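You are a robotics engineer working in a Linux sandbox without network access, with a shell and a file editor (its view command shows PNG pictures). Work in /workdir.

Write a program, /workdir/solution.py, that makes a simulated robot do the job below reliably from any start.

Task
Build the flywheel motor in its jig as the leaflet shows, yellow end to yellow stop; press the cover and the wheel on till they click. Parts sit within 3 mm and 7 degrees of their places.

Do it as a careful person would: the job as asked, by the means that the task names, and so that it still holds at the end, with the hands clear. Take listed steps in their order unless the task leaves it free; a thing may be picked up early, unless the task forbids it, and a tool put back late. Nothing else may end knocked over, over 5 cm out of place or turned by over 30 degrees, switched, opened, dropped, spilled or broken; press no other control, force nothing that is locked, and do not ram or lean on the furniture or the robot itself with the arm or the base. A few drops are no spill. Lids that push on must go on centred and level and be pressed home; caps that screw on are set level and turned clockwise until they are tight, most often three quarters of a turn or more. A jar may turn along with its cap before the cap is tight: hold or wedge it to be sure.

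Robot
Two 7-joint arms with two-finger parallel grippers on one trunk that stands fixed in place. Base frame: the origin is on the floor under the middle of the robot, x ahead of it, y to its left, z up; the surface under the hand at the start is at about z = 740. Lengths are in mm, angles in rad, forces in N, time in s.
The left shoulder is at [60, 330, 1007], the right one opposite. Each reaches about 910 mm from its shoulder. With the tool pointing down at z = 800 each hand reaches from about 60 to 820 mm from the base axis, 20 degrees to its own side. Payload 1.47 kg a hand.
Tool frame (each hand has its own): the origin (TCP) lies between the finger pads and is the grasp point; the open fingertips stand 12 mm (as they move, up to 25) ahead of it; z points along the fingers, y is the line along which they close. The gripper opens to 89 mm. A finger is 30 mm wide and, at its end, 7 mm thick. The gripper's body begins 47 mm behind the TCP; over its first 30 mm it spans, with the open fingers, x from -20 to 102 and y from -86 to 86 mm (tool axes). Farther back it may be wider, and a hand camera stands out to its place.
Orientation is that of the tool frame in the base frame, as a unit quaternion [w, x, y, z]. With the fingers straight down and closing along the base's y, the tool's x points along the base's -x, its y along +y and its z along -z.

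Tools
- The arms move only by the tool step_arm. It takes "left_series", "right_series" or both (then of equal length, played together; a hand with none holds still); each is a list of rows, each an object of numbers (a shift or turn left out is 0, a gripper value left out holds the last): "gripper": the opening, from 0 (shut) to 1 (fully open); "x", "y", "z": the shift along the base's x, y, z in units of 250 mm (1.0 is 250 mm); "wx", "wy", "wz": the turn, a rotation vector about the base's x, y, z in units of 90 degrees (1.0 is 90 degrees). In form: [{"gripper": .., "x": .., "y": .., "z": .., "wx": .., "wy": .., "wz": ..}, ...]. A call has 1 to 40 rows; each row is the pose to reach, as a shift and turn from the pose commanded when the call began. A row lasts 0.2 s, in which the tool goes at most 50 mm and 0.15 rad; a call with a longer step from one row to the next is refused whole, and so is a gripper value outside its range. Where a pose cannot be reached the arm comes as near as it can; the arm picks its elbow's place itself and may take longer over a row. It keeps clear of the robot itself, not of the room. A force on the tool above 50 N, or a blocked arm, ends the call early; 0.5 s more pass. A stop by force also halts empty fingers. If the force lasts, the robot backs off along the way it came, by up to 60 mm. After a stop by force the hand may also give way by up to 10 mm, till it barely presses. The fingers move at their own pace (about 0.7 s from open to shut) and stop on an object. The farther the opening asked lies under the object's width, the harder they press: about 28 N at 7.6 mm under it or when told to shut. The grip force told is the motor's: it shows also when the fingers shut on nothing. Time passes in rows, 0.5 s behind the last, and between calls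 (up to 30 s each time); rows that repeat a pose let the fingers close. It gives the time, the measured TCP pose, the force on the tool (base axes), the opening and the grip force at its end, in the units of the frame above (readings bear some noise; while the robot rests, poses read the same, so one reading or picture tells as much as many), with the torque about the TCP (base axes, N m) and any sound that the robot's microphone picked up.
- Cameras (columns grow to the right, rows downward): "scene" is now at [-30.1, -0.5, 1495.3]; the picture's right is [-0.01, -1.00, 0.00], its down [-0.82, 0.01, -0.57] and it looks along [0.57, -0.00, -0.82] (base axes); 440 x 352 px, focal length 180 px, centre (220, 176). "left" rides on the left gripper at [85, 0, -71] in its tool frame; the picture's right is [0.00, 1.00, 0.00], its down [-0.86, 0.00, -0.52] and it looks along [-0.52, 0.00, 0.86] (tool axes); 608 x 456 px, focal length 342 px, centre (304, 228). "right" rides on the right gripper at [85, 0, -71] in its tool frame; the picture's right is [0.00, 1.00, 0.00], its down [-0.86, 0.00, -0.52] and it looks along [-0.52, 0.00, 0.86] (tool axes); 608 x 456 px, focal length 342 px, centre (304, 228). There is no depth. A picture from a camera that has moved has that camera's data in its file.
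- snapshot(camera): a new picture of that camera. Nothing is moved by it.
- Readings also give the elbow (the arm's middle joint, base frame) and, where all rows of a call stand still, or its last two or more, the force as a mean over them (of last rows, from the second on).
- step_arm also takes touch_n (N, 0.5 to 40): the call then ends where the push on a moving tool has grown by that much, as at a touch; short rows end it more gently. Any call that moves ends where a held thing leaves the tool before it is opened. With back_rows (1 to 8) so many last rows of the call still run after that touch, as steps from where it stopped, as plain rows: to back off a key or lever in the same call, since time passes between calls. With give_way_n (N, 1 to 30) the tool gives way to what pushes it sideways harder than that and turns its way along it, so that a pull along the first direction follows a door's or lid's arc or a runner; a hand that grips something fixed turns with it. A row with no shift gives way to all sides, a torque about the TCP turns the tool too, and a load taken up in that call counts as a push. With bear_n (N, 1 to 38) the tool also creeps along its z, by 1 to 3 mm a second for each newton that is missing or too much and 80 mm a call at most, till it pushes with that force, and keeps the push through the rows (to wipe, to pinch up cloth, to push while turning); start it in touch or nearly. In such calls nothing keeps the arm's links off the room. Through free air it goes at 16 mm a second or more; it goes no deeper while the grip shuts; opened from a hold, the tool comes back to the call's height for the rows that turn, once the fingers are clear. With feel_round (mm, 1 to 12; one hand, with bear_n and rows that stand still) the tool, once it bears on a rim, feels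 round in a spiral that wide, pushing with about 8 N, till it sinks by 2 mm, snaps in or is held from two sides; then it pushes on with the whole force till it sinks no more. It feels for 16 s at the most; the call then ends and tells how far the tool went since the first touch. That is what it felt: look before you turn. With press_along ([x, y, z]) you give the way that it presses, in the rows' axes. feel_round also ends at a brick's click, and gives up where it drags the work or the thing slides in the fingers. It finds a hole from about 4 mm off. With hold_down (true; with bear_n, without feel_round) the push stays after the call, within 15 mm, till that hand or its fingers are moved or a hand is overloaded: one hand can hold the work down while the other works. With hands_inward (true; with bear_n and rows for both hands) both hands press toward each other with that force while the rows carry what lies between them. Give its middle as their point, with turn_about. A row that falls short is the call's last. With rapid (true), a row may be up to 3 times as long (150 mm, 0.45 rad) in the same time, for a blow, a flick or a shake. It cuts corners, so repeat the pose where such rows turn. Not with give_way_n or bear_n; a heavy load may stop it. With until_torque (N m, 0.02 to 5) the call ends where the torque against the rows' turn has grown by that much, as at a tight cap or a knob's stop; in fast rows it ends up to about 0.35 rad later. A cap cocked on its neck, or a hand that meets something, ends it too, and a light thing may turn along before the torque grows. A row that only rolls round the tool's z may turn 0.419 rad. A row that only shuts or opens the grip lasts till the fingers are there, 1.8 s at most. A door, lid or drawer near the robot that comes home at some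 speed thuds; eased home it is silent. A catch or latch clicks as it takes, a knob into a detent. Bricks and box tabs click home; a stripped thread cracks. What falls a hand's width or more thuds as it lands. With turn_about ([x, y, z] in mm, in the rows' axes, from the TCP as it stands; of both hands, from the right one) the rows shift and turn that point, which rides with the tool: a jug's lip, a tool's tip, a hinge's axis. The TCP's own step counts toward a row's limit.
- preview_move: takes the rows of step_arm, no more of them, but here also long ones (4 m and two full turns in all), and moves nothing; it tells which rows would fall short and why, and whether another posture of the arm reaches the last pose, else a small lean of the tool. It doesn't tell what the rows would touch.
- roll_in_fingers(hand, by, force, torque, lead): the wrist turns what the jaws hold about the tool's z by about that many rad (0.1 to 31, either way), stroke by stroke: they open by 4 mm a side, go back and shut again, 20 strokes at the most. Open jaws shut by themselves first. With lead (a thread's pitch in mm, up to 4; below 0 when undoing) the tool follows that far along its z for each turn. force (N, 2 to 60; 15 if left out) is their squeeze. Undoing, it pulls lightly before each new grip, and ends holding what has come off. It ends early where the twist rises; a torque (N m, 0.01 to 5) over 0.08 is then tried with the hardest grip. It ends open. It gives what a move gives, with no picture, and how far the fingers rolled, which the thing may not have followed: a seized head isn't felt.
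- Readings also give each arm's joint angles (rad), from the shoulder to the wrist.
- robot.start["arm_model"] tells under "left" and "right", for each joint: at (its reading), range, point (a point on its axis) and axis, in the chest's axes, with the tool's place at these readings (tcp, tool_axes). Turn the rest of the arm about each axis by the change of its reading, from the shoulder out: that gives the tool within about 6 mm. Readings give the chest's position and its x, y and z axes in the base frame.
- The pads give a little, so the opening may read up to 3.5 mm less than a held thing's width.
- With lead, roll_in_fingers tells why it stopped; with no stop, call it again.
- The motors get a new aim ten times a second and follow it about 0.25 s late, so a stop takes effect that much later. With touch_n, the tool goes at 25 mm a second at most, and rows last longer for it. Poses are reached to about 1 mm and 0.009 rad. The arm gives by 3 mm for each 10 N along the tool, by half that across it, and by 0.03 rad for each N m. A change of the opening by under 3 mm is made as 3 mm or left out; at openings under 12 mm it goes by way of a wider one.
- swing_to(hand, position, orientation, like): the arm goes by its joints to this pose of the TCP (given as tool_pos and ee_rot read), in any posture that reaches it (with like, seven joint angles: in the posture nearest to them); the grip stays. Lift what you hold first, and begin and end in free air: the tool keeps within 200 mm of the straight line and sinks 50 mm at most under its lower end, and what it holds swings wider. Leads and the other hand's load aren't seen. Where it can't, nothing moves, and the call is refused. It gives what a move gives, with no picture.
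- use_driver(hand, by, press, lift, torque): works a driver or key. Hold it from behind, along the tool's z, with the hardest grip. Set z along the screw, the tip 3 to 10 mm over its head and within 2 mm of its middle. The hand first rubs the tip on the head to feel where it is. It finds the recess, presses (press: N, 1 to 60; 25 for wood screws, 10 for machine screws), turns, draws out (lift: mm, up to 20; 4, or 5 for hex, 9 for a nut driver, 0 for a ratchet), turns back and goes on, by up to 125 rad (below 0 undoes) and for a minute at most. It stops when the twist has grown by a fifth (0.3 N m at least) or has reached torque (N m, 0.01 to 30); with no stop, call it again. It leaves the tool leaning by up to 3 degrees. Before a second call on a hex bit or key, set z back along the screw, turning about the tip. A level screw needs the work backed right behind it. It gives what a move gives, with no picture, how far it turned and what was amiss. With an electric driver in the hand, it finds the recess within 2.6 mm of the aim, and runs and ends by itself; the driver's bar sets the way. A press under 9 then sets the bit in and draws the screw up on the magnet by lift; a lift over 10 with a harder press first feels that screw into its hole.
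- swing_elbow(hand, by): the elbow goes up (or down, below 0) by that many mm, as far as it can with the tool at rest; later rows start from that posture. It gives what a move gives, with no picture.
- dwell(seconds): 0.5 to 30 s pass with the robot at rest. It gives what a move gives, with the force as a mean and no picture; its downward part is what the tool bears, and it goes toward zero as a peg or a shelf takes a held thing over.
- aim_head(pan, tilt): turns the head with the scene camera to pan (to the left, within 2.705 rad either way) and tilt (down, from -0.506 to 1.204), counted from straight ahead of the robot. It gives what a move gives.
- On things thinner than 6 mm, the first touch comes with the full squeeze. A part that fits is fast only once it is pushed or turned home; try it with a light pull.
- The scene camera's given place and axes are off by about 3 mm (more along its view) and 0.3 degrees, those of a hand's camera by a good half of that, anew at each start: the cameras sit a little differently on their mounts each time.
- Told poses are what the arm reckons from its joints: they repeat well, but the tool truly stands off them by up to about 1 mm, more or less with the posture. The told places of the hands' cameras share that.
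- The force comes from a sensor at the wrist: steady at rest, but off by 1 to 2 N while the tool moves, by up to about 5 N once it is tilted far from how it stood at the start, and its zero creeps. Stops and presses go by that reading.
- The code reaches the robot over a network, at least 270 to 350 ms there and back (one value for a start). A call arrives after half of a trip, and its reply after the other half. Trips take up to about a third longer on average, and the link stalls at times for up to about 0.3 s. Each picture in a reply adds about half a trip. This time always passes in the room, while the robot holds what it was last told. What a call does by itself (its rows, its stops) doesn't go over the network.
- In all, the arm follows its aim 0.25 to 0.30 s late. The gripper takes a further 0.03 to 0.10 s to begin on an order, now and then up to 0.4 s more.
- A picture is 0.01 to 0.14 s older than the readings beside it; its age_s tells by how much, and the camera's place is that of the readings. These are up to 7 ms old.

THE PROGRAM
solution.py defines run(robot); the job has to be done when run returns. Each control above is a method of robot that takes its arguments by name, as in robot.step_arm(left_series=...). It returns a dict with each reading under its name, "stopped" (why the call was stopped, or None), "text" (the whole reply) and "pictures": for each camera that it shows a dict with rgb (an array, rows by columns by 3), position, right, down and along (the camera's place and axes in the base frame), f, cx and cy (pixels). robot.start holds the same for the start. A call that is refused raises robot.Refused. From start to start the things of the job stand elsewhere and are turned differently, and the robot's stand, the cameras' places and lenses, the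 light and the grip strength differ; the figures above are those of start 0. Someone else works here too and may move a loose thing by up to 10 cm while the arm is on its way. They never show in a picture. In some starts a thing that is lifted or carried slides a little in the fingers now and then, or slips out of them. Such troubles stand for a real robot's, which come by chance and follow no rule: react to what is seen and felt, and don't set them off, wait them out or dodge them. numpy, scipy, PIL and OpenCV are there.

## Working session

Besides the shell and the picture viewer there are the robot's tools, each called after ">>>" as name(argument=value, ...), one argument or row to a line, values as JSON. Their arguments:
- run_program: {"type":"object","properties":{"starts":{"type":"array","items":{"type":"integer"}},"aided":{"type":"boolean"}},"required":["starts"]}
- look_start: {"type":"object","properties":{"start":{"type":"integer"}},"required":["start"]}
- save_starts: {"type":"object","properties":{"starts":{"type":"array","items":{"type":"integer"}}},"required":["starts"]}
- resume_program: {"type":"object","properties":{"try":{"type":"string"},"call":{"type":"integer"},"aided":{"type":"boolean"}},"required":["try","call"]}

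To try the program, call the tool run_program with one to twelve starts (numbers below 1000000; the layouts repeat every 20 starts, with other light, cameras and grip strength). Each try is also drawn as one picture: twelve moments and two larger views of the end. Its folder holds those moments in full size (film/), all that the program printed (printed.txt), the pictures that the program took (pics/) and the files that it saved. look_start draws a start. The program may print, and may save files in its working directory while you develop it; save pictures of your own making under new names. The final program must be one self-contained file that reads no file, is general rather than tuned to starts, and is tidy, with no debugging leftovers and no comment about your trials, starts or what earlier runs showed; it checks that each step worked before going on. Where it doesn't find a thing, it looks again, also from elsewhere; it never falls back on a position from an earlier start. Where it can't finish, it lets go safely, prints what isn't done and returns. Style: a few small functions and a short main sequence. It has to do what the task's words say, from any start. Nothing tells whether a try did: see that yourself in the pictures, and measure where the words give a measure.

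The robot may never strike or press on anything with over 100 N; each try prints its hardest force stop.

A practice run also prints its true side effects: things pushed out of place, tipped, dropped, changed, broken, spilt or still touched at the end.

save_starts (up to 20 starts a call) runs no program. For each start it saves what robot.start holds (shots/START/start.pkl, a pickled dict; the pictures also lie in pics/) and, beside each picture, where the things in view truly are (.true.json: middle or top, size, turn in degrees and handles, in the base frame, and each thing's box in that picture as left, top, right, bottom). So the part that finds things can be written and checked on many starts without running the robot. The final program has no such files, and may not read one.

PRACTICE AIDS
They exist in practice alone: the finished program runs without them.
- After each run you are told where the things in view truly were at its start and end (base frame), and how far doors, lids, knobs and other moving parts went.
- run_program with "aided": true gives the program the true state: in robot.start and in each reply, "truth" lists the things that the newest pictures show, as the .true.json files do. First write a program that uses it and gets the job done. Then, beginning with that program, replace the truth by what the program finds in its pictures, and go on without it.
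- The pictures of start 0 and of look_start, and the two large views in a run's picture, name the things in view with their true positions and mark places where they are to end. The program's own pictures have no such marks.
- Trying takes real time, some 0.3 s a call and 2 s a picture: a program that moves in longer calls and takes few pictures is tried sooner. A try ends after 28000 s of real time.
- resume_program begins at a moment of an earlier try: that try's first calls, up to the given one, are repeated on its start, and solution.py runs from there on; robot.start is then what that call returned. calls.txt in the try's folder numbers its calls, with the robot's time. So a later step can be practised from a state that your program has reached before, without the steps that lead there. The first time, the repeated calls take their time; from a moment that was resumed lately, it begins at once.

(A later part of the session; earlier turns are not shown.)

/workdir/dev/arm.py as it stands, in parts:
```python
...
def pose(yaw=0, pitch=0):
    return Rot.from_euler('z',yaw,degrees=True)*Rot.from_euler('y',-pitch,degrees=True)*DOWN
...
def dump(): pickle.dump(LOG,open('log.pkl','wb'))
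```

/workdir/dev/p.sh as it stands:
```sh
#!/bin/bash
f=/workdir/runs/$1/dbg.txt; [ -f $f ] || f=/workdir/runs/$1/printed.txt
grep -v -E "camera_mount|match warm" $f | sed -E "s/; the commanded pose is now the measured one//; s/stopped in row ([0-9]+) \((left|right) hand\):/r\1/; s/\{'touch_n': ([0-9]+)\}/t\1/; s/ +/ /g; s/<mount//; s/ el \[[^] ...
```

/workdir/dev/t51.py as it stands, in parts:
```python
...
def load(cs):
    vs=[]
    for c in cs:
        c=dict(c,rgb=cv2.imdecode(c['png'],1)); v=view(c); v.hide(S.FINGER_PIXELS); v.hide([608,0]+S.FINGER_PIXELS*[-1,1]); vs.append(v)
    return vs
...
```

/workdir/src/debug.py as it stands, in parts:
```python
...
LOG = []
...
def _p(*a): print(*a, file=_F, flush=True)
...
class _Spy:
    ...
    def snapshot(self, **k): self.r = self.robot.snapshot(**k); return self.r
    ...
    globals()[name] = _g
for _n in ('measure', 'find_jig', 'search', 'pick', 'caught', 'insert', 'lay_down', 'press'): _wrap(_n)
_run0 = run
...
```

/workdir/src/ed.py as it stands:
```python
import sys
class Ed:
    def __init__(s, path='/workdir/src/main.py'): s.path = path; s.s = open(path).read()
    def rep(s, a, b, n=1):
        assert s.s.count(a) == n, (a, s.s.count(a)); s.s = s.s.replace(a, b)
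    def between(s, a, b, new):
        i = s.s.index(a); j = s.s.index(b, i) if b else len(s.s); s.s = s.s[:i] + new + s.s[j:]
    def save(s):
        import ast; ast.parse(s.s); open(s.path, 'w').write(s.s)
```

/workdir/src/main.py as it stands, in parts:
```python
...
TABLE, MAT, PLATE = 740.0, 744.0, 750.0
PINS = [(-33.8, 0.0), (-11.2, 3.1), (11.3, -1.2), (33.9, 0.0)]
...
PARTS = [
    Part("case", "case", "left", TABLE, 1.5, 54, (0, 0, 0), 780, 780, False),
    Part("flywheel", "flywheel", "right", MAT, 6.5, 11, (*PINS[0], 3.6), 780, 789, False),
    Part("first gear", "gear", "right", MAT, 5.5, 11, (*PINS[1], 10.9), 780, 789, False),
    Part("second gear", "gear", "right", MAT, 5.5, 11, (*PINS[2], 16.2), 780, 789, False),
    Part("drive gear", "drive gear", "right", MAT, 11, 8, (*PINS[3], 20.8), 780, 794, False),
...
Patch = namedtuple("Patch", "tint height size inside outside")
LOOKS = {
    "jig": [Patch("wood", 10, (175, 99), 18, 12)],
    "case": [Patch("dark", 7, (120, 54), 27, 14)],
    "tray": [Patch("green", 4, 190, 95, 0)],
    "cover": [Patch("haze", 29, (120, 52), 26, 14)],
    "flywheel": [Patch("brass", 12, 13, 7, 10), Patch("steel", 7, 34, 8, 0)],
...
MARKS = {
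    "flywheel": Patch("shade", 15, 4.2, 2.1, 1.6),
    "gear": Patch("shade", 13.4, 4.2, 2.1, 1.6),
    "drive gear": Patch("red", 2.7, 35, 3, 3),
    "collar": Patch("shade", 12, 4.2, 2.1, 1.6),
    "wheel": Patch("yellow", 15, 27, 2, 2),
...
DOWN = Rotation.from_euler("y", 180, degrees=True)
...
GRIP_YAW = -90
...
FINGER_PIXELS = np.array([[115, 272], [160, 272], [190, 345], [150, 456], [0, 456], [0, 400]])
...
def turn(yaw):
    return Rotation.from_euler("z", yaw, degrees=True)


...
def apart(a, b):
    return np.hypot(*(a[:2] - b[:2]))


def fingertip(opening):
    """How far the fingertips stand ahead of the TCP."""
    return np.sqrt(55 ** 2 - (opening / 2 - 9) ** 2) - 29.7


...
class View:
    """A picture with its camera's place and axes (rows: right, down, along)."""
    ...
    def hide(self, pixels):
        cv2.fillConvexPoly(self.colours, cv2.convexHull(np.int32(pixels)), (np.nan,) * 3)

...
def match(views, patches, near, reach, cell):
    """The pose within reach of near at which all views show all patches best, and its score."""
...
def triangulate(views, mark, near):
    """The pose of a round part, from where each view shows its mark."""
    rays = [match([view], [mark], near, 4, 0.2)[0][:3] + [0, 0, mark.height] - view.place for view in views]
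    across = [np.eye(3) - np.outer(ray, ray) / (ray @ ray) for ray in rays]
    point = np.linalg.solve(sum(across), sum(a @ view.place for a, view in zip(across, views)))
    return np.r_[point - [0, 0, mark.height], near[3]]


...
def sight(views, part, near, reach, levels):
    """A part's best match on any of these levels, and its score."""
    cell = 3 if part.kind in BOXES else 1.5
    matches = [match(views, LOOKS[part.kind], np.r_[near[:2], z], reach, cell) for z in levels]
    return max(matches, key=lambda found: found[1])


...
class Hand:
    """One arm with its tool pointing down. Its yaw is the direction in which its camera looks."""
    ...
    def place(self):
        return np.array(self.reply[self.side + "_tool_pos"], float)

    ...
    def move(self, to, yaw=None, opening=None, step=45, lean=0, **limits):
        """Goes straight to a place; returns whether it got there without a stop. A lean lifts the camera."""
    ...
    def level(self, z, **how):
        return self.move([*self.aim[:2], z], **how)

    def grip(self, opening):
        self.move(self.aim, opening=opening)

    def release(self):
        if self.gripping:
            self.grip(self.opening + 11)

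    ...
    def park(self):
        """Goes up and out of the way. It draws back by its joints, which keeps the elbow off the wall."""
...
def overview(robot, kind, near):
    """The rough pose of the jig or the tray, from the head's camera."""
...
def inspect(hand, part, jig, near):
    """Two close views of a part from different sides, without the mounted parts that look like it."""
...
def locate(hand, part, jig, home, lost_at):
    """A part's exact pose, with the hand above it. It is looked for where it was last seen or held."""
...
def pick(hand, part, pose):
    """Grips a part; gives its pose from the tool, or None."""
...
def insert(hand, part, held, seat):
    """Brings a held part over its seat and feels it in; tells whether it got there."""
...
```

>>> run_program(
  starts=[0],
  aided=true,
)

```text
start 0: the program ran to its end; ended at 227 s after 81 calls; force stops 0; side effects: none; picture: runs/040_start0/film.png
truly, at the start (base frame, mm): motor case middle [421.0, -2.0, 755.0], turned -55.0 degrees; flywheel middle [491.0, -183.0, 751.0], turned -59.0 degrees; double gear middle [525.0, -233.0, 750.0], turned -19.0 degrees; double gear middle [435.0, -220.0, 750.0], turned 21.0 degrees; drive gear middle [553.0, -286.0, 757.0], turned 61.0 degrees; collar middle [462.0, -268.0, 750.0], turned -59.0 degrees; motor cover middle [534.0, 201.0, 756.0], turned 123.0 degrees; road wheel middle [494.0, -317.0, 751.0], turned -59.0 degrees; gear tray middle [495.0, -251.0, 748.0], turned -59.0 degrees
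truly, at the end (base frame, mm): motor case middle [421.0, -2.0, 755.0], turned -55.0 degrees; flywheel middle [491.0, -183.0, 751.0], turned -59.0 degrees; double gear middle [525.0, -233.0, 750.0], turned -19.0 degrees; double gear middle [435.0, -220.0, 750.0], turned 21.0 degrees; drive gear middle [553.0, -286.0, 757.0], turned 61.0 degrees; collar middle [462.0, -268.0, 750.0], turned -59.0 degrees; motor cover middle [534.0, 201.0, 756.0], turned 123.0 degrees; road wheel middle [494.0, -317.0, 751.0], turned -59.0 degrees; gear tray middle [495.0, -251.0, 748.0], turned -59.0 degrees
428 -346 -90 True [-0.  0. -0.] [ 0.    0.98 -0.18] [ 1.4 -1.1 -2.   2.2  0.2  1.2 -2.1] [  62 -608 1113] 
428 -346 -135 True [0. 0. 0.] [ 0.69  0.7  -0.18] [ 0.8 -1.4 -2.   2.9 -0.2  0.2 -1.8] [-109 -574 1020] 
428 -346 -175 False [-0.  0.  4.] [ 0.94  0.08 -0.34] [-0.8  0.8  0.5  3.  -0.3 -1.7 -0.5] [ 248 -474 1186] 
610 -246 -90 True [0. 0. 0.] [-0.    0.99 -0.17] [-0.   0.9 -0.3  1.6  1.4  1.8 -2.5] [ 312 -354 1163] 
610 -246 -135 True [ 1. -0.  1.] [ 0.7   0.69 -0.17] [ 0.3  0.5 -0.5  2.3  2.2  1.4 -2.7] [ 237 -296 1244] 
610 -246 -175 True [-0. -0. -0.] [ 0.98  0.09 -0.17] [ 0.4  0.9 -0.3  2.4  0.1 -1.5  0.2] [ 296 -231 1160] 
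559 -120 -90 True [ 0. -0.  0.] [ 0.    0.98 -0.17] [ 0.2  0.7 -0.3  2.   1.6  1.6 -2.6] [ 279 -293 1206] 
559 -120 -135 True [0. 1. 0.] [ 0.7   0.69 -0.18] [ 0.6  0.4 -0.4  2.5  2.5  1.2 -2.8] [ 196 -268 1265] 
559 -120 -175 True [0. 0. 0.] [ 0.98  0.09 -0.17] [ 1.5  1.2 -0.9  2.5  0.6 -1.1  0.8] [ 112  -48 1087] 
476 -302 -90 True [ 0. -0.  0.] [ 0.    0.98 -0.17] [ 0.2  0.7 -0.7  2.   1.3  2.  -2.8] [ 288 -330 1198] 
476 -302 -135 True [0. 0. 0.] [ 0.7   0.7  -0.17] [ 1.1 -1.5 -1.9  2.8  0.1 -0.  -2. ] [ -21 -615 1002] 
476 -302 -175 False [-0. -0.  3.] [ 0.95  0.08 -0.29] [-0.9  1.   0.8  2.9 -0.1 -1.7 -0.8] [ 266 -509 1124]
```

```bash
cd /workdir; ls runs/040_start0/pics/*scene.png; python3 - <<'E'
from PIL import Image
import glob
fs=sorted(glob.glob('/workdir/runs/040_start0/pics/*scene.png'))[1:]
s=Image.new('RGB',(880*2,704))
for k,f in enumerate(fs[1:3]): s.paste(Image.open(f).resize((880,704),Image.LANCZOS),(880*k,0))
s.save('/workdir/view/a.png')
E
```

```text
runs/040_start0/pics/000_scene.png
runs/040_start0/pics/029_scene.png
runs/040_start0/pics/056_scene.png
runs/040_start0/pics/065_scene.png
```

View /workdir/view/a.png

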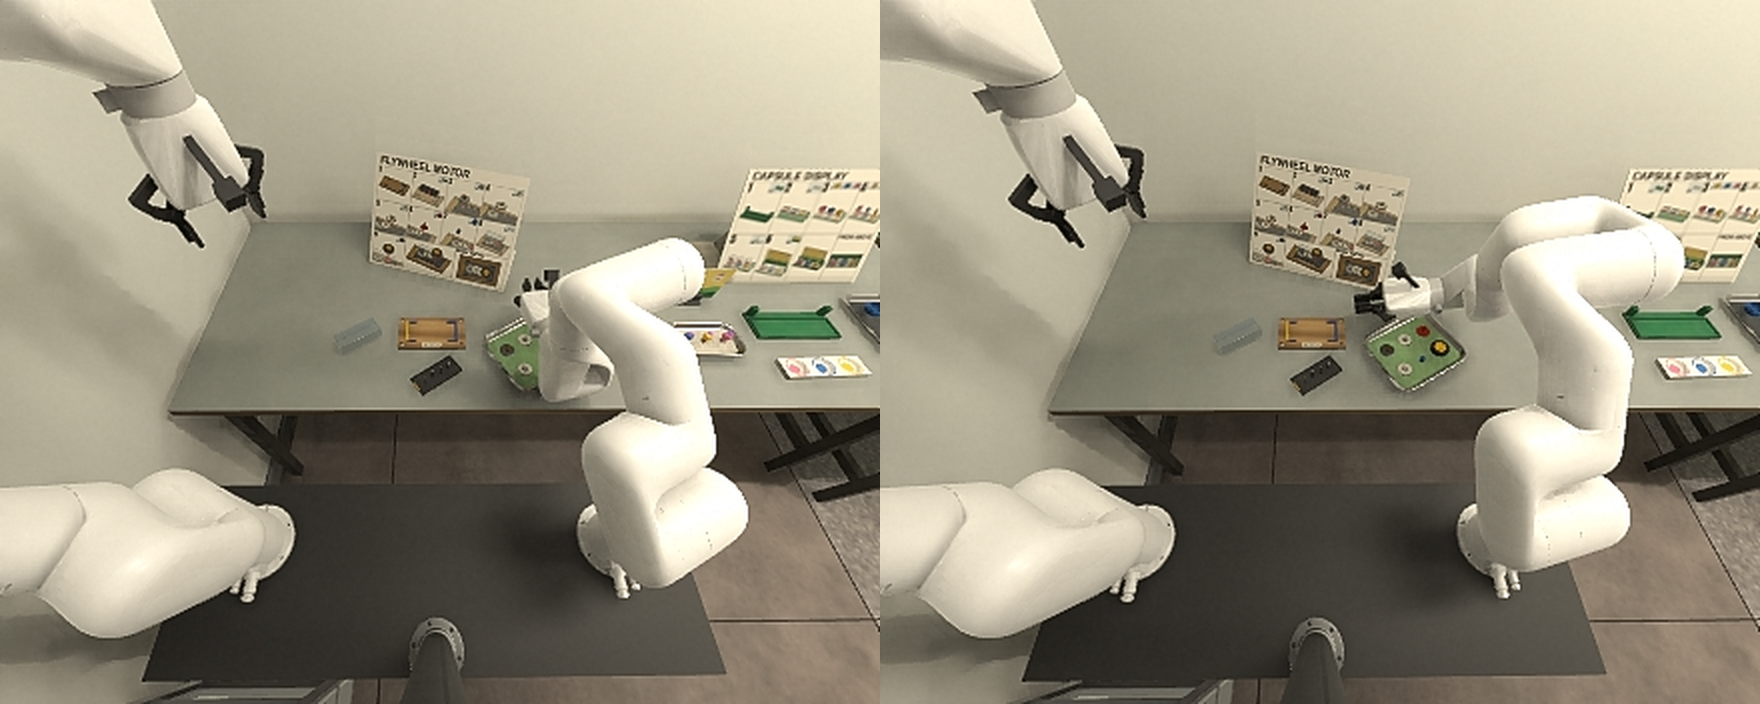

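```bash
cd /workdir/src; python3 - <<'E'
from ed import Ed
e=Ed()
e.rep('''HEIGHTS = {"cover": 32, "wheel": 15}
''','''HEIGHTS = {"cover": 32, "wheel": 15}
# The grips that stand a toppled part up: the height of its middle, and the hand's yaw and lean.
REGRIPS = {"collar": [(6, -180, 0)], "wheel": [(11, -90, -20), (23, -90, 0)]}
''')
e.rep('''def placed(pose, points):''','''def pointing(yaw, lean=0):
    """The tool's orientation. A lean swings the fingers from straight down, lifting the camera."""
    return Rotation.from_euler("ZY", [yaw, lean], degrees=True) * DOWN


def placed(pose, points):''')
e.rep('''without a stop. A lean lifts the camera."""''','''without a stop."""''')
e.rep('''Rotation.from_euler("ZY", angles + share * swing, degrees=True) * DOWN
''','''pointing(*angles + share * swing)
''')
e.rep('''np.roll((turn(yaw) * DOWN).as_quat(), 1)''','''np.roll(pointing(yaw).as_quat(), 1)''')
e.rep('''        self.move(self.aim, opening=opening)
''','''        self.move(self.aim, opening=opening, lean=self.lean)
''')
e.rep('''def press(hand, part, seat):''','''def stand_up(hand, part, pose):
    """Turns a toppled part about the line between the fingers, where it lies."""
    grasp = [-8, 0, fingertip(part.width) - 4.5]

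    def go(height, yaw, lean, **how):
        hand.move(pose[:3] + [0, 0, height] - pointing(yaw, lean).apply(grasp), yaw, lean=lean, **how)

    for height, yaw, lean in REGRIPS[part.kind]:
        go(max(height, hand.aim[2] - pose[2] - 40), yaw, lean, opening=part.width + 11)
        go(height, yaw, lean, step=3, touch_n=4)
        hand.grip(0)
        go(35, yaw, lean, step=10)
        go(35, GRIP_YAW, 70)
        go(0, GRIP_YAW, 70, step=1.5, touch_n=4)
        hand.release()


def press(hand, part, seat):''')
e.save()
E
cd ..; cat > dev/fliptest.py <<'E'

def run(robot):
    hand = Hand(robot, 'right'); Hand(robot, 'left').park(); hand.park()
    tray = overview(robot, "tray", [530, -250]); jig = np.array([550, 400, 740, -90.])
    T = {t['name']: np.array(t['centre']) for t in robot.snapshot(camera='scene')['truth']}
    for part, name, n in (PARTS[5], 'collar', 5), (PARTS[7], 'road wheel', 4):
        near = np.r_[T[name][:2], MAT, -90]
        for k in range(n + 1):
            views = inspect(hand, part, jig, near)
            t = next(t for t in LOG[-1]['truth'] if t['name'] == name)
            print(name, k, len(LOG) - 1, np.int32(t['centre']), t['tilt'], t['yaw'])
            near = np.r_[t['centre'][:2], MAT, -90]
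            if k < n: stand_up(hand, part, near)
    hand.park()
    pickle.dump(LOG, open('log.pkl', 'wb'))
E
cat src/main.py src/debug.py dev/fliptest.py > solution.py
```

```text
(no output)
```

>>> run_program(
  starts=[2,4],
  aided=true,
)

```text
start 2: the program ran to its end; ended at 385 s after 167 calls; force stops 0; side effects: none; picture: runs/041_start2/film.png
truly, at the start (base frame, mm): motor case middle [579.0, 129.0, 755.0], turned 26.0 degrees; flywheel middle [440.0, -279.0, 751.0], turned -71.0 degrees; double gear middle [461.0, -335.0, 750.0], turned -31.0 degrees; double gear middle [376.0, -303.0, 750.0], turned 9.0 degrees; drive gear middle [477.0, -393.0, 757.0], turned 49.0 degrees; collar middle [393.0, -355.0, 750.0], turned -71.0 degrees; motor cover middle [400.0, 77.0, 756.0], turned -21.0 degrees; road wheel middle [413.0, -411.0, 751.0], turned -71.0 degrees; gear tray middle [428.0, -346.0, 748.0], turned -71.0 degrees; leaflet middle [761.0, -206.0, 873.0], turned -104.0 degrees
truly, at the end (base frame, mm): motor case middle [579.0, 129.0, 755.0], turned 26.0 degrees; flywheel middle [444.0, -277.0, 751.0], turned -71.0 degrees; double gear middle [466.0, -333.0, 750.0], turned -31.0 degrees; double gear middle [396.0, -329.0, 750.0], turned 9.0 degrees; drive gear middle [482.0, -391.0, 757.0], turned 49.0 degrees; collar middle [407.0, -376.0, 750.0], turned -4.0 degrees; motor cover middle [400.0, 77.0, 756.0], turned -21.0 degrees; road wheel middle [412.0, -417.0, 751.0], turned -70.0 degrees; gear tray middle [432.0, -345.0, 748.0], turned -71.0 degrees
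collar 0 1 [ 393 -355  750] 0 -71.0
collar 1 3 [ 400 -356  750] 90 8.0
collar 2 5 [ 401 -365  750] 90 -65.0
collar 3 7 [ 401 -364  750] 90 -90.0
collar 4 9 [ 408 -354  750] 0 -133.0
collar 5 11 [ 403 -376  750] 180 -5.0
road wheel 0 13 [ 413 -410  751] 0 -72.0
road wheel 1 15 [ 413 -413  751] 180 65.0
road wheel 2 17 [ 412 -415  751] 0 -75.0
road wheel 3 19 [ 412 -416  751] 180 60.0
road wheel 4 21 [ 412 -417  751] 0 -70.0

start 4: the program ran to its end; ended at 377 s after 168 calls; force stops 0; side effects: none; picture: runs/041_start4/film.png
truly, at the start (base frame, mm): motor case middle [594.0, 216.0, 755.0], turned -1.0 degrees; flywheel middle [672.0, -216.0, 751.0], turned -125.0 degrees; double gear middle [639.0, -266.0, 750.0], turned -85.0 degrees; double gear middle [615.0, -178.0, 750.0], turned -45.0 degrees; drive gear middle [602.0, -313.0, 757.0], turned -5.0 degrees; collar middle [583.0, -223.0, 750.0], turned -125.0 degrees; motor cover middle [475.0, 318.0, 756.0], turned -151.0 degrees; road wheel middle [549.0, -271.0, 751.0], turned -125.0 degrees; gear tray middle [610.0, -246.0, 748.0], turned -125.0 degrees
truly, at the end (base frame, mm): motor case middle [594.0, 216.0, 755.0], turned -1.0 degrees; flywheel middle [674.0, -217.0, 751.0], turned -125.0 degrees; double gear middle [641.0, -267.0, 750.0], turned -85.0 degrees; double gear middle [617.0, -179.0, 750.0], turned -45.0 degrees; drive gear middle [606.0, -314.0, 757.0], turned -5.0 degrees; collar middle [588.0, -228.0, 750.0], turned -89.0 degrees; motor cover middle [475.0, 318.0, 756.0], turned -151.0 degrees; road wheel middle [549.0, -281.0, 751.0], turned -128.0 degrees
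collar 0 1 [ 583 -223  750] 0 -125.0
collar 1 3 [ 584 -225  750] 90 4.0
collar 2 5 [ 582 -226  750] 90 90.0
collar 3 7 [ 582 -222  750] 0 -30.0
collar 4 9 [ 584 -226  750] 90 0.0
collar 5 11 [ 585 -228  750] 90 -89.0
road wheel 0 13 [ 549 -272  751] 0 -125.0
road wheel 1 15 [ 549 -274  751] 180 139.0
road wheel 2 17 [ 549 -276  751] 0 -129.0
road wheel 3 19 [ 549 -278  751] 180 126.0
road wheel 4 21 [ 549 -281  751] 0 -128.0
```

```bash
cd /workdir; dev/p.sh 041_start2 | grep -v " look\|travel\|inspect" | sed -n '8,48p;49,66p' | sed -E 's/ r (collar|wheel):/ /; s/<stand_up//' | cut -c1-125; python3 - <<'E'
import pickle,cv2,numpy as np
ims=[]
for r in ('2','4'):
    L=pickle.load(open(f'/workdir/runs/041_start{r}/log.pkl','rb'))
    row=[cv2.resize(cv2.imdecode(L[i]['png'],1)[170:300,240:370],(260,260)) for i in (1,3,5,7,9,13,15)]
    ims.append(np.hstack(row))
cv2.imwrite('/workdir/view/a.png',np.vstack(ims)[:,:,::-1])
E
```

```text
 30 go to [ 401. -355. 770.7] yaw -180.0 err [0.2 0.6 0.3] F [0.1, -0.4, 0.1] op 22.8/0 {'lean': 0, 'touch_n': 4} 
 32 grip to [ 401. -355. 770.7] yaw -180.0 err [ 0.2 -0.4 0.1] F [-0.1, -0.5, 0.3] op 12.2/28 {'lean': np.float64(0.0)} 
 34 go to [ 401. -355. 799.7] yaw -180.0 err [ 0.8 -0.1 0.3] F [0.1, -0.4, -0.1] op 12.2/28 {'lean': 0} 
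 38 go to [ 393. -371.7 793.6] yaw -90.0 err [ 0.7 -0.2 0.2] F [0.7, 0.9, 1.0] op 12.2/28 {'lean': 70} 
 41 go to [ 393. -371.7 758.6] yaw -90.0 err [ 0.3 -0.1 21.3] F [0.5, 0.7, 2.4] op 12.2/28 {'lean': 70, 'touch_n': 4} STOP r1
 43 grip<release to [ 393. -371.7 779.9] yaw -90.0 err [ 0.2 -0.1 0. ] F [0.8, 0.8, 1.1] op 23.1/0 {'lean': np.float64(70.0)}
 58 go to [ 408. -356. 794.9] yaw -180.0 err [ 0. -0.4 0.3] F [0.1, -0.2, 0.3] op 23.1/0 {'lean': 0} 
 62 go to [ 408. -356. 770.7] yaw -180.0 err [-0.1 -0.2 -0.2] F [0.1, -0.4, 0.2] op 23.1/0 {'lean': 0, 'touch_n': 4} 
 64 grip to [ 408. -356. 770.7] yaw -180.0 err [ 0. -0.1 -0.2] F [0.2, -0.5, 0.1] op 11.9/28 {'lean': np.float64(0.0)} 
 65 go to [ 408. -356. 799.7] yaw -180.0 err [ 0.6 -0.4 0.1] F [0.1, -0.2, 0.2] op 11.9/28 {'lean': 0} 
 70 go to [ 400. -372.7 793.6] yaw -90.0 err [ 0. 0.3 -0.3] F [1.0, 0.6, 1.1] op 11.9/27 {'lean': 70} 
 73 go to [ 400. -372.7 758.6] yaw -90.0 err [ 0.6 0.1 20.7] F [0.5, 0.5, 3.1] op 11.9/28 {'lean': 70, 'touch_n': 4} STOP r12
 75 grip<release to [ 400. -372.7 779.3] yaw -90.0 err [0.6 0. 0.2] F [0.8, 0.8, 3.0] op 22.8/0 {'lean': np.float64(70.0)} 
 90 go to [ 409. -365. 794.6] yaw -180.0 err [ 0.2 -0.1 -0.1] F [0.4, -0.1, 0.3] op 22.4/0 {'lean': 0} 
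 93 go to [ 409. -365. 770.7] yaw -180.0 err [0.4 0.2 5.6] F [0.3, -0.3, 0.7] op 22.4/0 {'lean': 0, 'touch_n': 4} STOP r8 tou
 94 grip to [ 409. -365. 776.3] yaw -179.9 err [ 2.1 -0.6 3.8] F [-1.0, -2.5, 12.2] op 0.0/22 {'lean': np.float64(0.0)} 
 96 go to [ 409. -365. 799.7] yaw -179.9 err [-2.1 0.6 -4.3] F [0.3, -0.2, -0.1] op 0.0/23 {'lean': 0} STOP r3 the held thing
 100 go to [ 401. -381.7 793.6] yaw -90.0 err [ 0.1 -0.4 -0. ] F [0.6, 0.6, 0.9] op 0.0/22 {'lean': 70} 
 104 go to [ 401. -381.7 758.6] yaw -90.0 err [-0.4 -0.1 20.1] F [1.0, 0.2, 1.8] op 0.0/22 {'lean': 70, 'touch_n': 4} STOP r1
 119 go to [ 409. -364. 794.7] yaw -180.0 err [ 0.3 -0.4 -0.2] F [0.3, -0.3, 0.3] op 23.1/0 {'lean': 0} 
 122 go to [ 409. -364. 770.7] yaw -180.0 err [0. 0.2 5.2] F [0.4, -0.4, 0.2] op 23.1/0 {'lean': 0, 'touch_n': 4} STOP r8 tou
 124 grip to [ 409. -364. 775.9] yaw -180.0 err [-0.1 0.3 -0.1] F [0.1, -0.4, 0.1] op 11.9/28 {'lean': np.float64(0.0)} 
 126 go to [ 409. -364. 799.7] yaw -180.0 err [-0.1 0.4 0.5] F [0.3, -0.4, -0.1] op 11.9/28 {'lean': 0} 
 130 go to [ 401. -380.7 793.6] yaw -90.0 err [0.3 0.1 0.4] F [1.0, 0.6, 1.0] op 11.9/27 {'lean': 70} 
 134 go to [ 401. -380.7 758.6] yaw -90.0 err [ 0.4 -0.4 13.4] F [1.1, 0.1, 1.7] op 11.9/28 {'lean': 70, 'touch_n': 4} STOP r
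 136 grip<release to [ 401. -380.7 772. ] yaw -90.0 err [ 0.4 -0.3 0.2] F [1.1, 0.6, 1.6] op 22.4/0 {'lean': np.float64(70.0)
 152 go to [ 416. -354. 794.8] yaw -180.0 err [ 1. -0.1 0.1] F [0.5, -0.3, -0.1] op 22.4/0 {'lean': 0} 
 155 go to [ 416. -354. 770.7] yaw -180.0 err [0.2 1.1 2.3] F [0.4, -0.5, 0.7] op 22.4/0 {'lean': 0, 'touch_n': 4} STOP r10 t
 156 grip to [ 416. -354. 773.] yaw -180.0 err [0.2 1.1 0.1] F [0.4, -0.5, 0.3] op 12.9/28 {'lean': np.float64(0.0)} 
 158 go to [ 416. -354. 799.7] yaw -180.0 err [0.1 0.6 0.2] F [0.1, -0.3, 0.2] op 12.9/28 {'lean': 0} 
 163 go to [ 408. -370.7 793.6] yaw -90.0 err [-0.2 0.1 0.4] F [0.9, 0.8, 1.0] op 12.9/28 {'lean': 70} 
 166 go to [ 408. -370.7 758.6] yaw -90.0 err [ 0.2 0.7 20.8] F [0.7, 0.9, 2.0] op 12.9/28 {'lean': 70, 'touch_n': 4} STOP r1
 168 grip<release to [ 408. -370.7 779.4] yaw -90.0 err [0.3 0.6 0. ] F [1.0, 0.6, 1.1] op 24.1/0 {'lean': np.float64(70.0)} 
 191 go to [ 413. -396. 789.2] yaw -90.0 err [ 0.1 -0. -0.3] F [-0.2, -0.7, -0.5] op 56.8/0 {'lean': -20} 
 194 go to [ 413. -396. 770.1] yaw -90.0 err [ 0.2 0.3 -0.2] F [-0.1, -0.7, -0.1] op 56.8/0 {'lean': -20, 'touch_n': 4} 
 196 grip to [ 413. -396. 770.1] yaw -90.0 err [0. 0.8 1.1] F [-1.2, -0.8, 2.7] op 46.2/28 {'lean': np.float64(-20.0)} 
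 198 go to [ 413. -396. 794.1] yaw -90.0 err [ 0.4 0.5 -0.1] F [-0.4, -0.7, -0.4] op 46.2/28 {'lean': -20} 
 202 go to [ 413. -425.1 793. ] yaw -90.0 err [ 0.4 -0.2 -0. ] F [1.0, 0.8, 0.7] op 46.2/28 {'lean': 70} 
 204 go to [ 413. -425.1 758. ] yaw -90.0 err [ 0.4 0. 23.4] F [0.9, 1.0, 1.6] op 46.2/27 {'lean': 70, 'touch_n': 4} STOP r11
 206 grip<release to [ 413. -425.1 781.4] yaw -90.0 err [0.4 0. 0. ] F [0.9, 0.9, 1.2] op 57.1/0 {'lean': np.float64(70.0)} 
 210 go to [ 413. -402. 786.] yaw -90.0 err [0.2 0.6 0. ] F [0.4, -0.4, -0.1] op 57.1/0 {'lean': 0} 
 211 go to [ 413. -402. 786.] yaw -90.0 err [0.3 0.5 0. ] F [0.3, -0.2, 0.0] op 57.1/0 {'lean': 0, 'touch_n': 4} 
 213 grip to [ 413. -402. 786.] yaw -90.0 err [ 0.3 0.5 -0.1] F [0.4, -0.3, 0.0] op 46.9/28 {'lean': np.float64(0.0)} 
 215 go to [ 413. -402. 798.] yaw -90.0 err [ 0.5 0.6 -0.4] F [0.0, 0.0, 0.0] op 46.9/28 {'lean': 0} 
 218 go to [ 413. -425.1 793. ] yaw -90.0 err [ 0.4 0.4 -0. ] F [0.8, 0.7, 1.0] op 46.9/28 {'lean': 70} 
 223 go to [ 413. -425.1 758. ] yaw -90.0 err [ 0.5 0.5 10.1] F [1.0, 0.9, 1.8] op 46.9/28 {'lean': 70, 'touch_n': 4} STOP r2
 225 grip<release to [ 413. -425.1 768.1] yaw -90.0 err [0.5 0.5 0. ] F [1.0, 0.7, 1.0] op 57.5/0 {'lean': np.float64(70.0)} 
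 239 go to [ 413. -399. 789.1] yaw -90.0 err [ 0.1 0.2 -0.3] F [-0.7, -0.8, -0.1] op 56.4/0 {'lean': -20} 
 242 go to [ 413. -399. 770.1] yaw -90.0 err [-0.2 0.9 -0.3] F [-0.6, -0.6, -0.3] op 56.4/0 {'lean': -20, 'touch_n': 4} 
 243 grip to [ 413. -399. 770.1] yaw -90.0 err [0.4 0.9 1.2] F [-0.5, 0.8, 2.5] op 46.2/28 {'lean': np.float64(-20.0)} 
 245 go to [ 413. -399. 794.1] yaw -90.0 err [ 0. 0.3 -0.3] F [-0.3, -0.8, -0.5] op 46.2/28 {'lean': -20} 
 249 go to [ 413. -428.1 793. ] yaw -90.0 err [ 0.3 0.6 -0.4] F [0.8, 0.7, 0.6] op 46.2/28 {'lean': 70} 
 252 go to [ 413. -428.1 758. ] yaw -90.0 err [ 0.2 0.7 24.2] F [0.8, 0.7, 1.5] op 46.2/28 {'lean': 70, 'touch_n': 4} STOP r1
 254 grip<release to [ 413. -428.1 782.2] yaw -90.0 err [0.2 0.7 0. ] F [0.8, 0.7, 1.0] op 57.5/0 {'lean': np.float64(70.0)} 
 257 go to [ 413. -405. 786.] yaw -90.0 err [0.1 0.6 0.1] F [0.1, -0.5, 0.3] op 57.5/0 {'lean': 0} 
 258 go to [ 413. -405. 786.] yaw -90.0 err [0.1 0.6 0.1] F [0.2, -0.3, 0.2] op 57.5/0 {'lean': 0, 'touch_n': 4} 
 260 grip to [ 413. -405. 786.] yaw -90.0 err [0.1 0.6 0. ] F [0.1, -0.6, 0.2] op 46.2/27 {'lean': np.float64(0.0)} 
 262 go to [ 413. -405. 798.] yaw -90.0 err [ 0. 0.4 -0.1] F [0.2, -0.3, -0.1] op 46.2/28 {'lean': 0} 
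 265 go to [ 413. -428.1 793. ] yaw -90.0 err [ 0.2 0.1 -0.2] F [0.8, 0.8, 0.9] op 46.2/28 {'lean': 70} 
```

View /workdir/view/a.png

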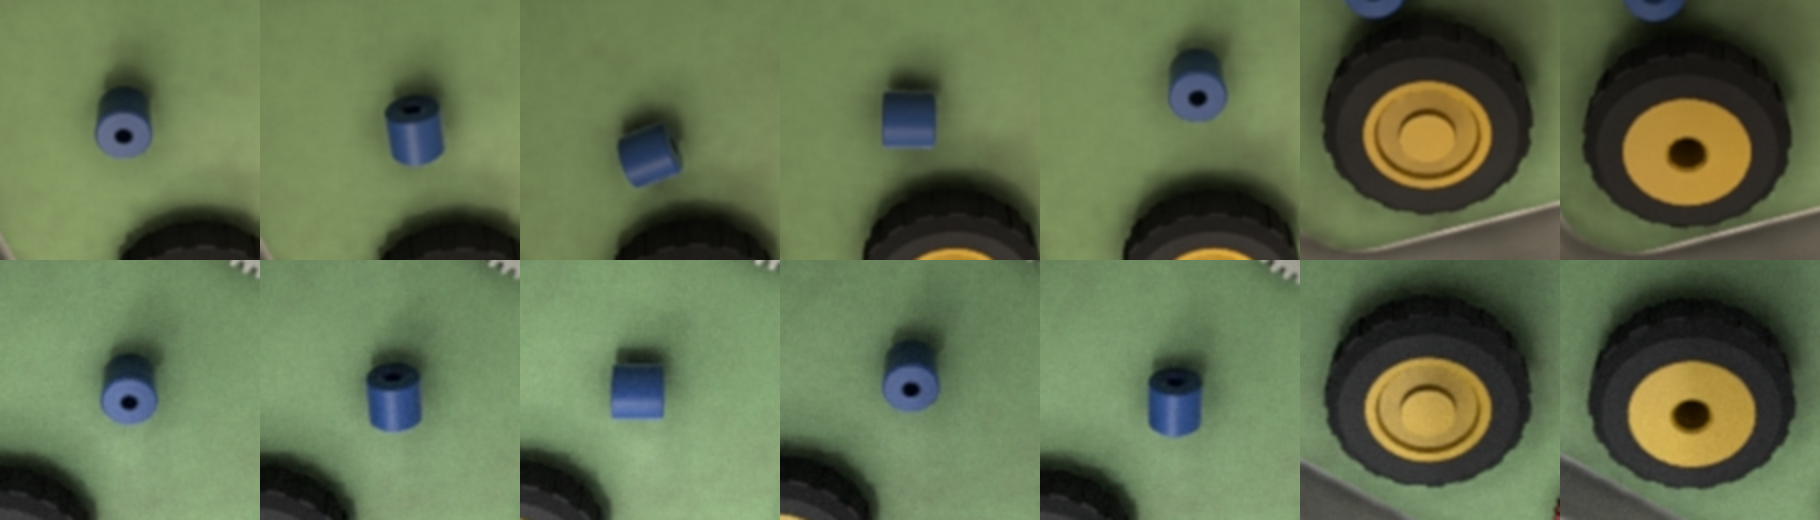

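```bash
cd /workdir; cat > dev/t60.py <<'E'
import sys,pickle,glob; sys.path.insert(0,'/workdir/src')
from main import *
np.set_printoptions(precision=2,suppress=True,linewidth=160)
def V(e):
    v=View(dict(rgb=cv2.imdecode(e['png'],1),f=e['f'],cx=e['cx'],cy=e['cy']),e['place'],e['axes'],e['table'])
    v.hide(FINGER_PIXELS); v.hide([608,0]+FINGER_PIXELS*[-1,1]); return v
HOLE={'collar':MARKS['collar'],'wheel':Patch('shade',15,7,3.5,3)}
rows={}
for f in sorted(glob.glob('/workdir/runs/0[34][0-9]_*/log.pkl')):
    L=pickle.load(open(f,'rb'))
    for a,b in zip(L,L[1:]):
        if a['tag']!=b['tag'] or 'inspect' not in a['tag']: continue
        kind=a['tag'].split(':')[0]
        if kind not in HOLE or np.linalg.norm(a['tool']-b['tool'])>3 or not b['truth']: continue
        t=[t for t in b['truth'] if t['name']=={'wheel':'road wheel'}.get(kind,kind)]
        if not t: continue
        t=t[0]; part=next(p for p in PARTS if p.name==kind); views=[V(a),V(b)]
        true=np.r_[t['centre'][:2],t['foot_top_z'][0]]
        pose,s=sight(views,part,np.r_[b['tool'][:2],0,0],70,[part.rest])
        if s<0.45: print('low',f,kind,s); continue
        p1=triangulate(views,MARKS[kind],triangulate(views,MARKS[kind],pose))
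        blob=Patch('blue',6,14.5,3,3) if kind=='collar' else MARKS[kind]
        p2=triangulate(views,blob,triangulate(views,blob,pose))
        h=min(match([v],[HOLE[kind]],p2,2,0.2)[1] for v in views)
        rows.setdefault((kind,int(round(t['tilt']/90))%(2 if kind=='collar' else 4)),[]).append(np.r_[p1[:3]-true,p2[:3]-true,h])
for k,r in rows.items():
    r=np.array(r); print(k,len(r)); print(' mean',r.mean(0)); print(' sd  ',r.std(0)); print(' min ',r.min(0)); print(' max ',r.max(0))
E
python3 dev/t60.py
```

```text
low /workdir/runs/033_start321/log.pkl collar 1.74344235667981e-16
low /workdir/runs/033_start321/log.pkl wheel 2.303712564338963e-16
low /workdir/runs/033_start322/log.pkl collar 0.3914666175842285
low /workdir/runs/033_start322/log.pkl wheel 1.9984015237346206e-16
low /workdir/runs/033_start324/log.pkl wheel 0.004653841257095337
low /workdir/runs/033_start325/log.pkl wheel 1.9984015237346206e-16
low /workdir/runs/033_start327/log.pkl wheel 0.34612175822257996
low /workdir/runs/041_start2/log.pkl collar 0.41803649067878723
low /workdir/runs/041_start2/log.pkl collar 0.23110845685005188
('collar', 0) 69
 mean [-0.15  0.02  0.24 -0.1  -0.11  3.51  0.61]
 sd   [0.46 0.56 0.37 0.47 0.58 0.55 0.13]
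 min  [-1.26 -1.3  -0.55 -1.25 -1.41  2.49  0.07]
 max  [0.8  1.33 0.91 0.87 1.28 5.4  0.76]
('wheel', 0) 79
 mean [ 0.03 -0.12 -0.76  0.03 -0.12 -0.76 -0.04]
 sd   [0.47 0.48 0.83 0.47 0.48 0.83 0.01]
 min  [-0.93 -1.56 -5.64 -0.93 -1.56 -5.64 -0.07]
 max  [1.88 0.94 0.02 1.88 0.94 0.02 0.03]
('collar', 1) 8
 mean [ 0.83  0.64  4.87 -0.27  0.03  3.57  0.07]
 sd   [3.57 3.75 5.78 0.49 0.69 0.75 0.03]
 min  [-4.12 -5.44 -1.92 -1.24 -0.8   2.68  0.03]
 max  [ 5.11  6.6  14.59  0.45  1.35  5.    0.14]
('wheel', 2) 8
 mean [ 0.21  0.07 -2.37  0.21  0.07 -2.37  0.42]
 sd   [0.35 0.37 1.19 0.35 0.37 1.19 0.45]
 min  [-0.38 -0.73 -3.66 -0.38 -0.73 -3.66 -0.03]
 max  [0.61 0.51 0.24 0.61 0.51 0.24 0.9 ]
```

```bash
cd /workdir; cat > dev/t61.py <<'E'
import sys,pickle,glob; sys.path.insert(0,'/workdir/src')
from main import *
import main
np.set_printoptions(precision=2,suppress=True,linewidth=160)
def V(e):
    v=View(dict(rgb=cv2.imdecode(e['png'],1),f=e['f'],cx=e['cx'],cy=e['cy']),e['place'],e['axes'],e['table'])
    v.hide(FINGER_PIXELS); v.hide([608,0]+FINGER_PIXELS*[-1,1]); return v
HOLE={'collar':MARKS['collar'],'wheel':Patch('shade',15,7,3.5,3)}
blob=Patch('blue',9.5,14,7,6); LOOKS['collar']=[blob]
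rows={}
for f in sorted(glob.glob('/workdir/runs/0[34][0-9]_*/log.pkl')):
    L=pickle.load(open(f,'rb'))
    for i,(a,b) in enumerate(zip(L,L[1:])):
        if a['tag']!=b['tag'] or 'inspect' not in a['tag']: continue
        kind=a['tag'].split(':')[0]
        if kind not in HOLE or np.linalg.norm(a['tool']-b['tool'])>3 or not b['truth'] or abs(a['yaw']-b['yaw'])<20: continue
        t=[t for t in b['truth'] if t['name']=={'wheel':'road wheel'}.get(kind,kind)]
        if not t: continue
        t=t[0]; part=next(p for p in PARTS if p.name==kind); views=[V(a),V(b)]
        true=np.r_[t['centre'][:2],t['foot_top_z'][0]]
        if apart(true,b['tool'])>20 or abs(true[2]-744)>1: continue
        pose,s=sight(views,part,np.r_[b['tool'][:2],0,0],70,[part.rest])
        if s<0.55: print('low',f[14:-8],i,kind,round(s,2),pose[:3]-true,t['tilt'])
        m=blob if kind=='collar' else MARKS[kind]
        p2=triangulate(views,m,triangulate(views,m,pose))
        h=[match([v],[HOLE[kind]],np.r_[p2[:2],part.rest],3,0.3)[1] for v in views]
        rows.setdefault((kind,int(round(t['tilt']/90))%(2 if kind=='collar' else 4)),[]).append(np.r_[s,p2[:3]-true,h])
for k,r in rows.items():
    r=np.array(r); print(k,len(r)); print(' mean',r.mean(0)); print(' sd  ',r.std(0)); print(' min ',r.min(0)); print(' max ',r.max(0))
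E
python3 dev/t61.py
```

```text
low 041_start2 7 collar 0.27 [-4.75 -3.05  0.  ] 0
('collar', 0) 62
 mean [ 0.77 -0.16 -0.08 -0.69  0.67  0.79]
 sd   [0.07 1.08 0.74 2.18 0.09 0.12]
 min  [ 0.27 -7.62 -1.46 -2.01  0.14  0.2 ]
 max  [ 0.82  0.95  3.61 15.9   0.78  1.03]
('wheel', 0) 71
 mean [ 0.87  0.04 -0.15 -0.78  0.01 -0.04]
 sd   [0.01 0.47 0.47 0.87 0.22 0.01]
 min  [ 0.84 -0.93 -1.56 -5.64 -0.05 -0.05]
 max  [ 0.9   1.88  0.89  0.02  0.98 -0.02]
('wheel', 2) 8
 mean [ 0.83  0.21  0.07 -2.37  0.43  0.91]
 sd   [0.01 0.35 0.37 1.19 0.47 0.04]
 min  [ 0.81 -0.38 -0.73 -3.66 -0.04  0.88]
 max  [0.84 0.61 0.51 0.24 0.91 0.98]
```

```bash
cd /workdir; sed -i "s/        kind=a\['tag'\].split(':')\[0\]/        kind=a['tag'].split(':')[0]\n        if '041_' in f and i%2: continue/" dev/t61.py; python3 dev/t61.py
```

```text
('collar', 0) 61
 mean [ 0.78 -0.04 -0.14 -0.96  0.67  0.8 ]
 sd   [0.02 0.5  0.57 0.5  0.06 0.09]
 min  [ 0.72 -1.28 -1.46 -2.01  0.51  0.59]
 max  [0.82 0.95 1.27 0.44 0.78 1.03]
('wheel', 0) 67
 mean [ 0.87 -0.02 -0.14 -0.61 -0.04 -0.04]
 sd   [0.01 0.41 0.48 0.36 0.   0.01]
 min  [ 0.85 -0.93 -1.56 -1.44 -0.05 -0.05]
 max  [ 0.9   0.97  0.89  0.02 -0.03 -0.02]
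('wheel', 2) 4
 mean [ 0.83  0.26  0.01 -1.78  0.9   0.93]
 sd   [0.   0.29 0.1  1.24 0.01 0.05]
 min  [ 0.83 -0.2  -0.08 -3.15  0.89  0.88]
 max  [0.84 0.57 0.17 0.24 0.91 0.98]
```

```bash
cd /workdir/src; python3 - <<'E'
from ed import Ed
e=Ed()
e.rep('''"wheel": [(11, -90, -20), (23, -90, 0)]}''','''"wheel": [(13, -90, -20), (23, -90, 0)]}''')
e.rep('''    "wheel": Patch("yellow", 15, 27, 2, 2),
}
''','''    "wheel": Patch("yellow", 15, 27, 2, 2),
}
# The hole that shows on top of a standing collar, and of an upturned wheel.
HOLES = {"collar": MARKS["collar"], "wheel": Patch("shade", 15, 7, 3.5, 3)}
''')
e.rep('''        return triangulate(views, MARKS[part.kind], triangulate(views, MARKS[part.kind], pose))
''','''        mark = LOOKS["collar"][0] if part.kind == "collar" else MARKS[part.kind]  # Its hole may be hidden.
        return triangulate(views, mark, triangulate(views, mark, pose))
''')
e.rep('''

# ---------------------------------------------------------------- moving
''','''

def toppled(views, part, pose):
    """Whether the part is a collar that lies on its side, or a wheel on its back."""
    if part.kind not in HOLES:
        return False
    hole_up = all(match([view], [HOLES[part.kind]], pose, 4, 0.3)[1] > 0.3 for view in views)
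    return hole_up == (part.kind == "wheel")


# ---------------------------------------------------------------- moving
''')
e.rep('''    """A part's exact pose, with the hand above it. It is looked for where it was last seen or held."""''',
'''    """A part's exact pose, and the views from above it. It is looked for where it was last seen or held."""''')
e.rep('''            return pose
        near = pose
''','''            return pose, views
        near = pose
''')
e.between('def stand_up(','def press(','''def stand_up(hand, part, pose, spot):
    """Turns a toppled part about the line between the fingers, and sets it down at spot."""
    def go(place, height, yaw, lean, **how):
        grasp = pointing(yaw, lean).apply([-8, 0, fingertip(part.width) - 4.5])
        hand.move(place[:3] + [0, 0, height] - grasp, yaw, lean=lean, **how)

    for height, yaw, lean in REGRIPS[part.kind]:
        go(pose, 40, yaw, lean, opening=part.width + 11)
        go(pose, height, yaw, lean, step=3, touch_n=4)
        hand.grip(0)
        go(pose, 40, yaw, lean, step=10)
        pose = np.r_[spot[:2], MAT]
        go(pose, 40, GRIP_YAW, 70)
        go(pose, 0, GRIP_YAW, 70, step=1.5, touch_n=4)
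        hand.release()


''')
e.rep('''        pose = locate(hand, part, jig, home, lost_at)
        if lost_at is None:
            spot = pose
''','''        pose, views = locate(hand, part, jig, home, lost_at)
        if lost_at is None and toppled(views, part, pose):
            stand_up(hand, part, pose, home)
            continue
        if lost_at is None:
            spot = pose
''')
e.rep('''    """The way to over a seat: low and along the jig's nearer side, then high and slowly across."""''',
'''    """The way to over a seat: low to the jig's end or along its nearer side, then high and slowly across."""''')
e.rep('''    legs = (np.clip(x, -130, 130), beside, part.low, 25), (0, beside, part.low, 25), (0, 0, part.high, 8)
''','''    at_end = part.seat[:2] == PINS[-1] and x > 90
    stops = [(90, 0)] if at_end else [(np.clip(x, -130, 130), beside), (0, beside)]
    legs = [(x, y, part.low, 25) for x, y in stops] + [(0, 0, part.high, 8)]
''')
e.save()
E
sed -n '/^def stand_up/,/^def press/p' main.py | head -30; cat ed.py
cd ..; cat > dev/topple.py <<'E'

# ======== practice only: topples the collar and the wheel before they are mounted
_mount2 = mount
def mount(hand, part, jig, home):
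    if part.kind in REGRIPS:
        pose, _ = locate(hand, part, jig, home, None)
        _rng = np.random.default_rng(int(pose[0] * 100))
        stand_up(hand, part, pose, pose)
        if part.kind == 'collar':   # give it some other direction
            pose, _ = locate(hand, part, jig, home, None)
            held = pick(hand, part, pose)
            hand.level(hand.aim[2] + 3); hand.move(hand.aim, _rng.uniform(-180, -30)); hand.level(hand.aim[2] - 2.5); hand.release()
        _p('TOPPLED', part.name)
    _mount2(hand, part, jig, home)
E
sed -i "s/'lay_down', 'press')/'lay_down', 'press', 'toppled')/" src/debug.py
cat src/main.py src/debug.py dev/topple.py > solution.py
```

```text
def stand_up(hand, part, pose, spot):
    """Turns a toppled part about the line between the fingers, and sets it down at spot."""
    def go(place, height, yaw, lean, **how):
        grasp = pointing(yaw, lean).apply([-8, 0, fingertip(part.width) - 4.5])
        hand.move(place[:3] + [0, 0, height] - grasp, yaw, lean=lean, **how)

    for height, yaw, lean in REGRIPS[part.kind]:
        go(pose, 40, yaw, lean, opening=part.width + 11)
        go(pose, height, yaw, lean, step=3, touch_n=4)
        hand.grip(0)
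        go(pose, 40, yaw, lean, step=10)
        pose = np.r_[spot[:2], MAT]
        go(pose, 40, GRIP_YAW, 70)
        go(pose, 0, GRIP_YAW, 70, step=1.5, touch_n=4)
        hand.release()


def press(hand, part, seat):
import sys
class Ed:
    def __init__(s, path='/workdir/src/main.py'): s.path = path; s.s = open(path).read()
    def rep(s, a, b, n=1):
        assert s.s.count(a) == n, (a, s.s.count(a)); s.s = s.s.replace(a, b)
    def between(s, a, b, new):
        i = s.s.index(a); j = s.s.index(b, i) if b else len(s.s); s.s = s.s[:i] + new + s.s[j:]
    def save(s):
        import ast; ast.parse(s.s); open(s.path, 'w').write(s.s)
```

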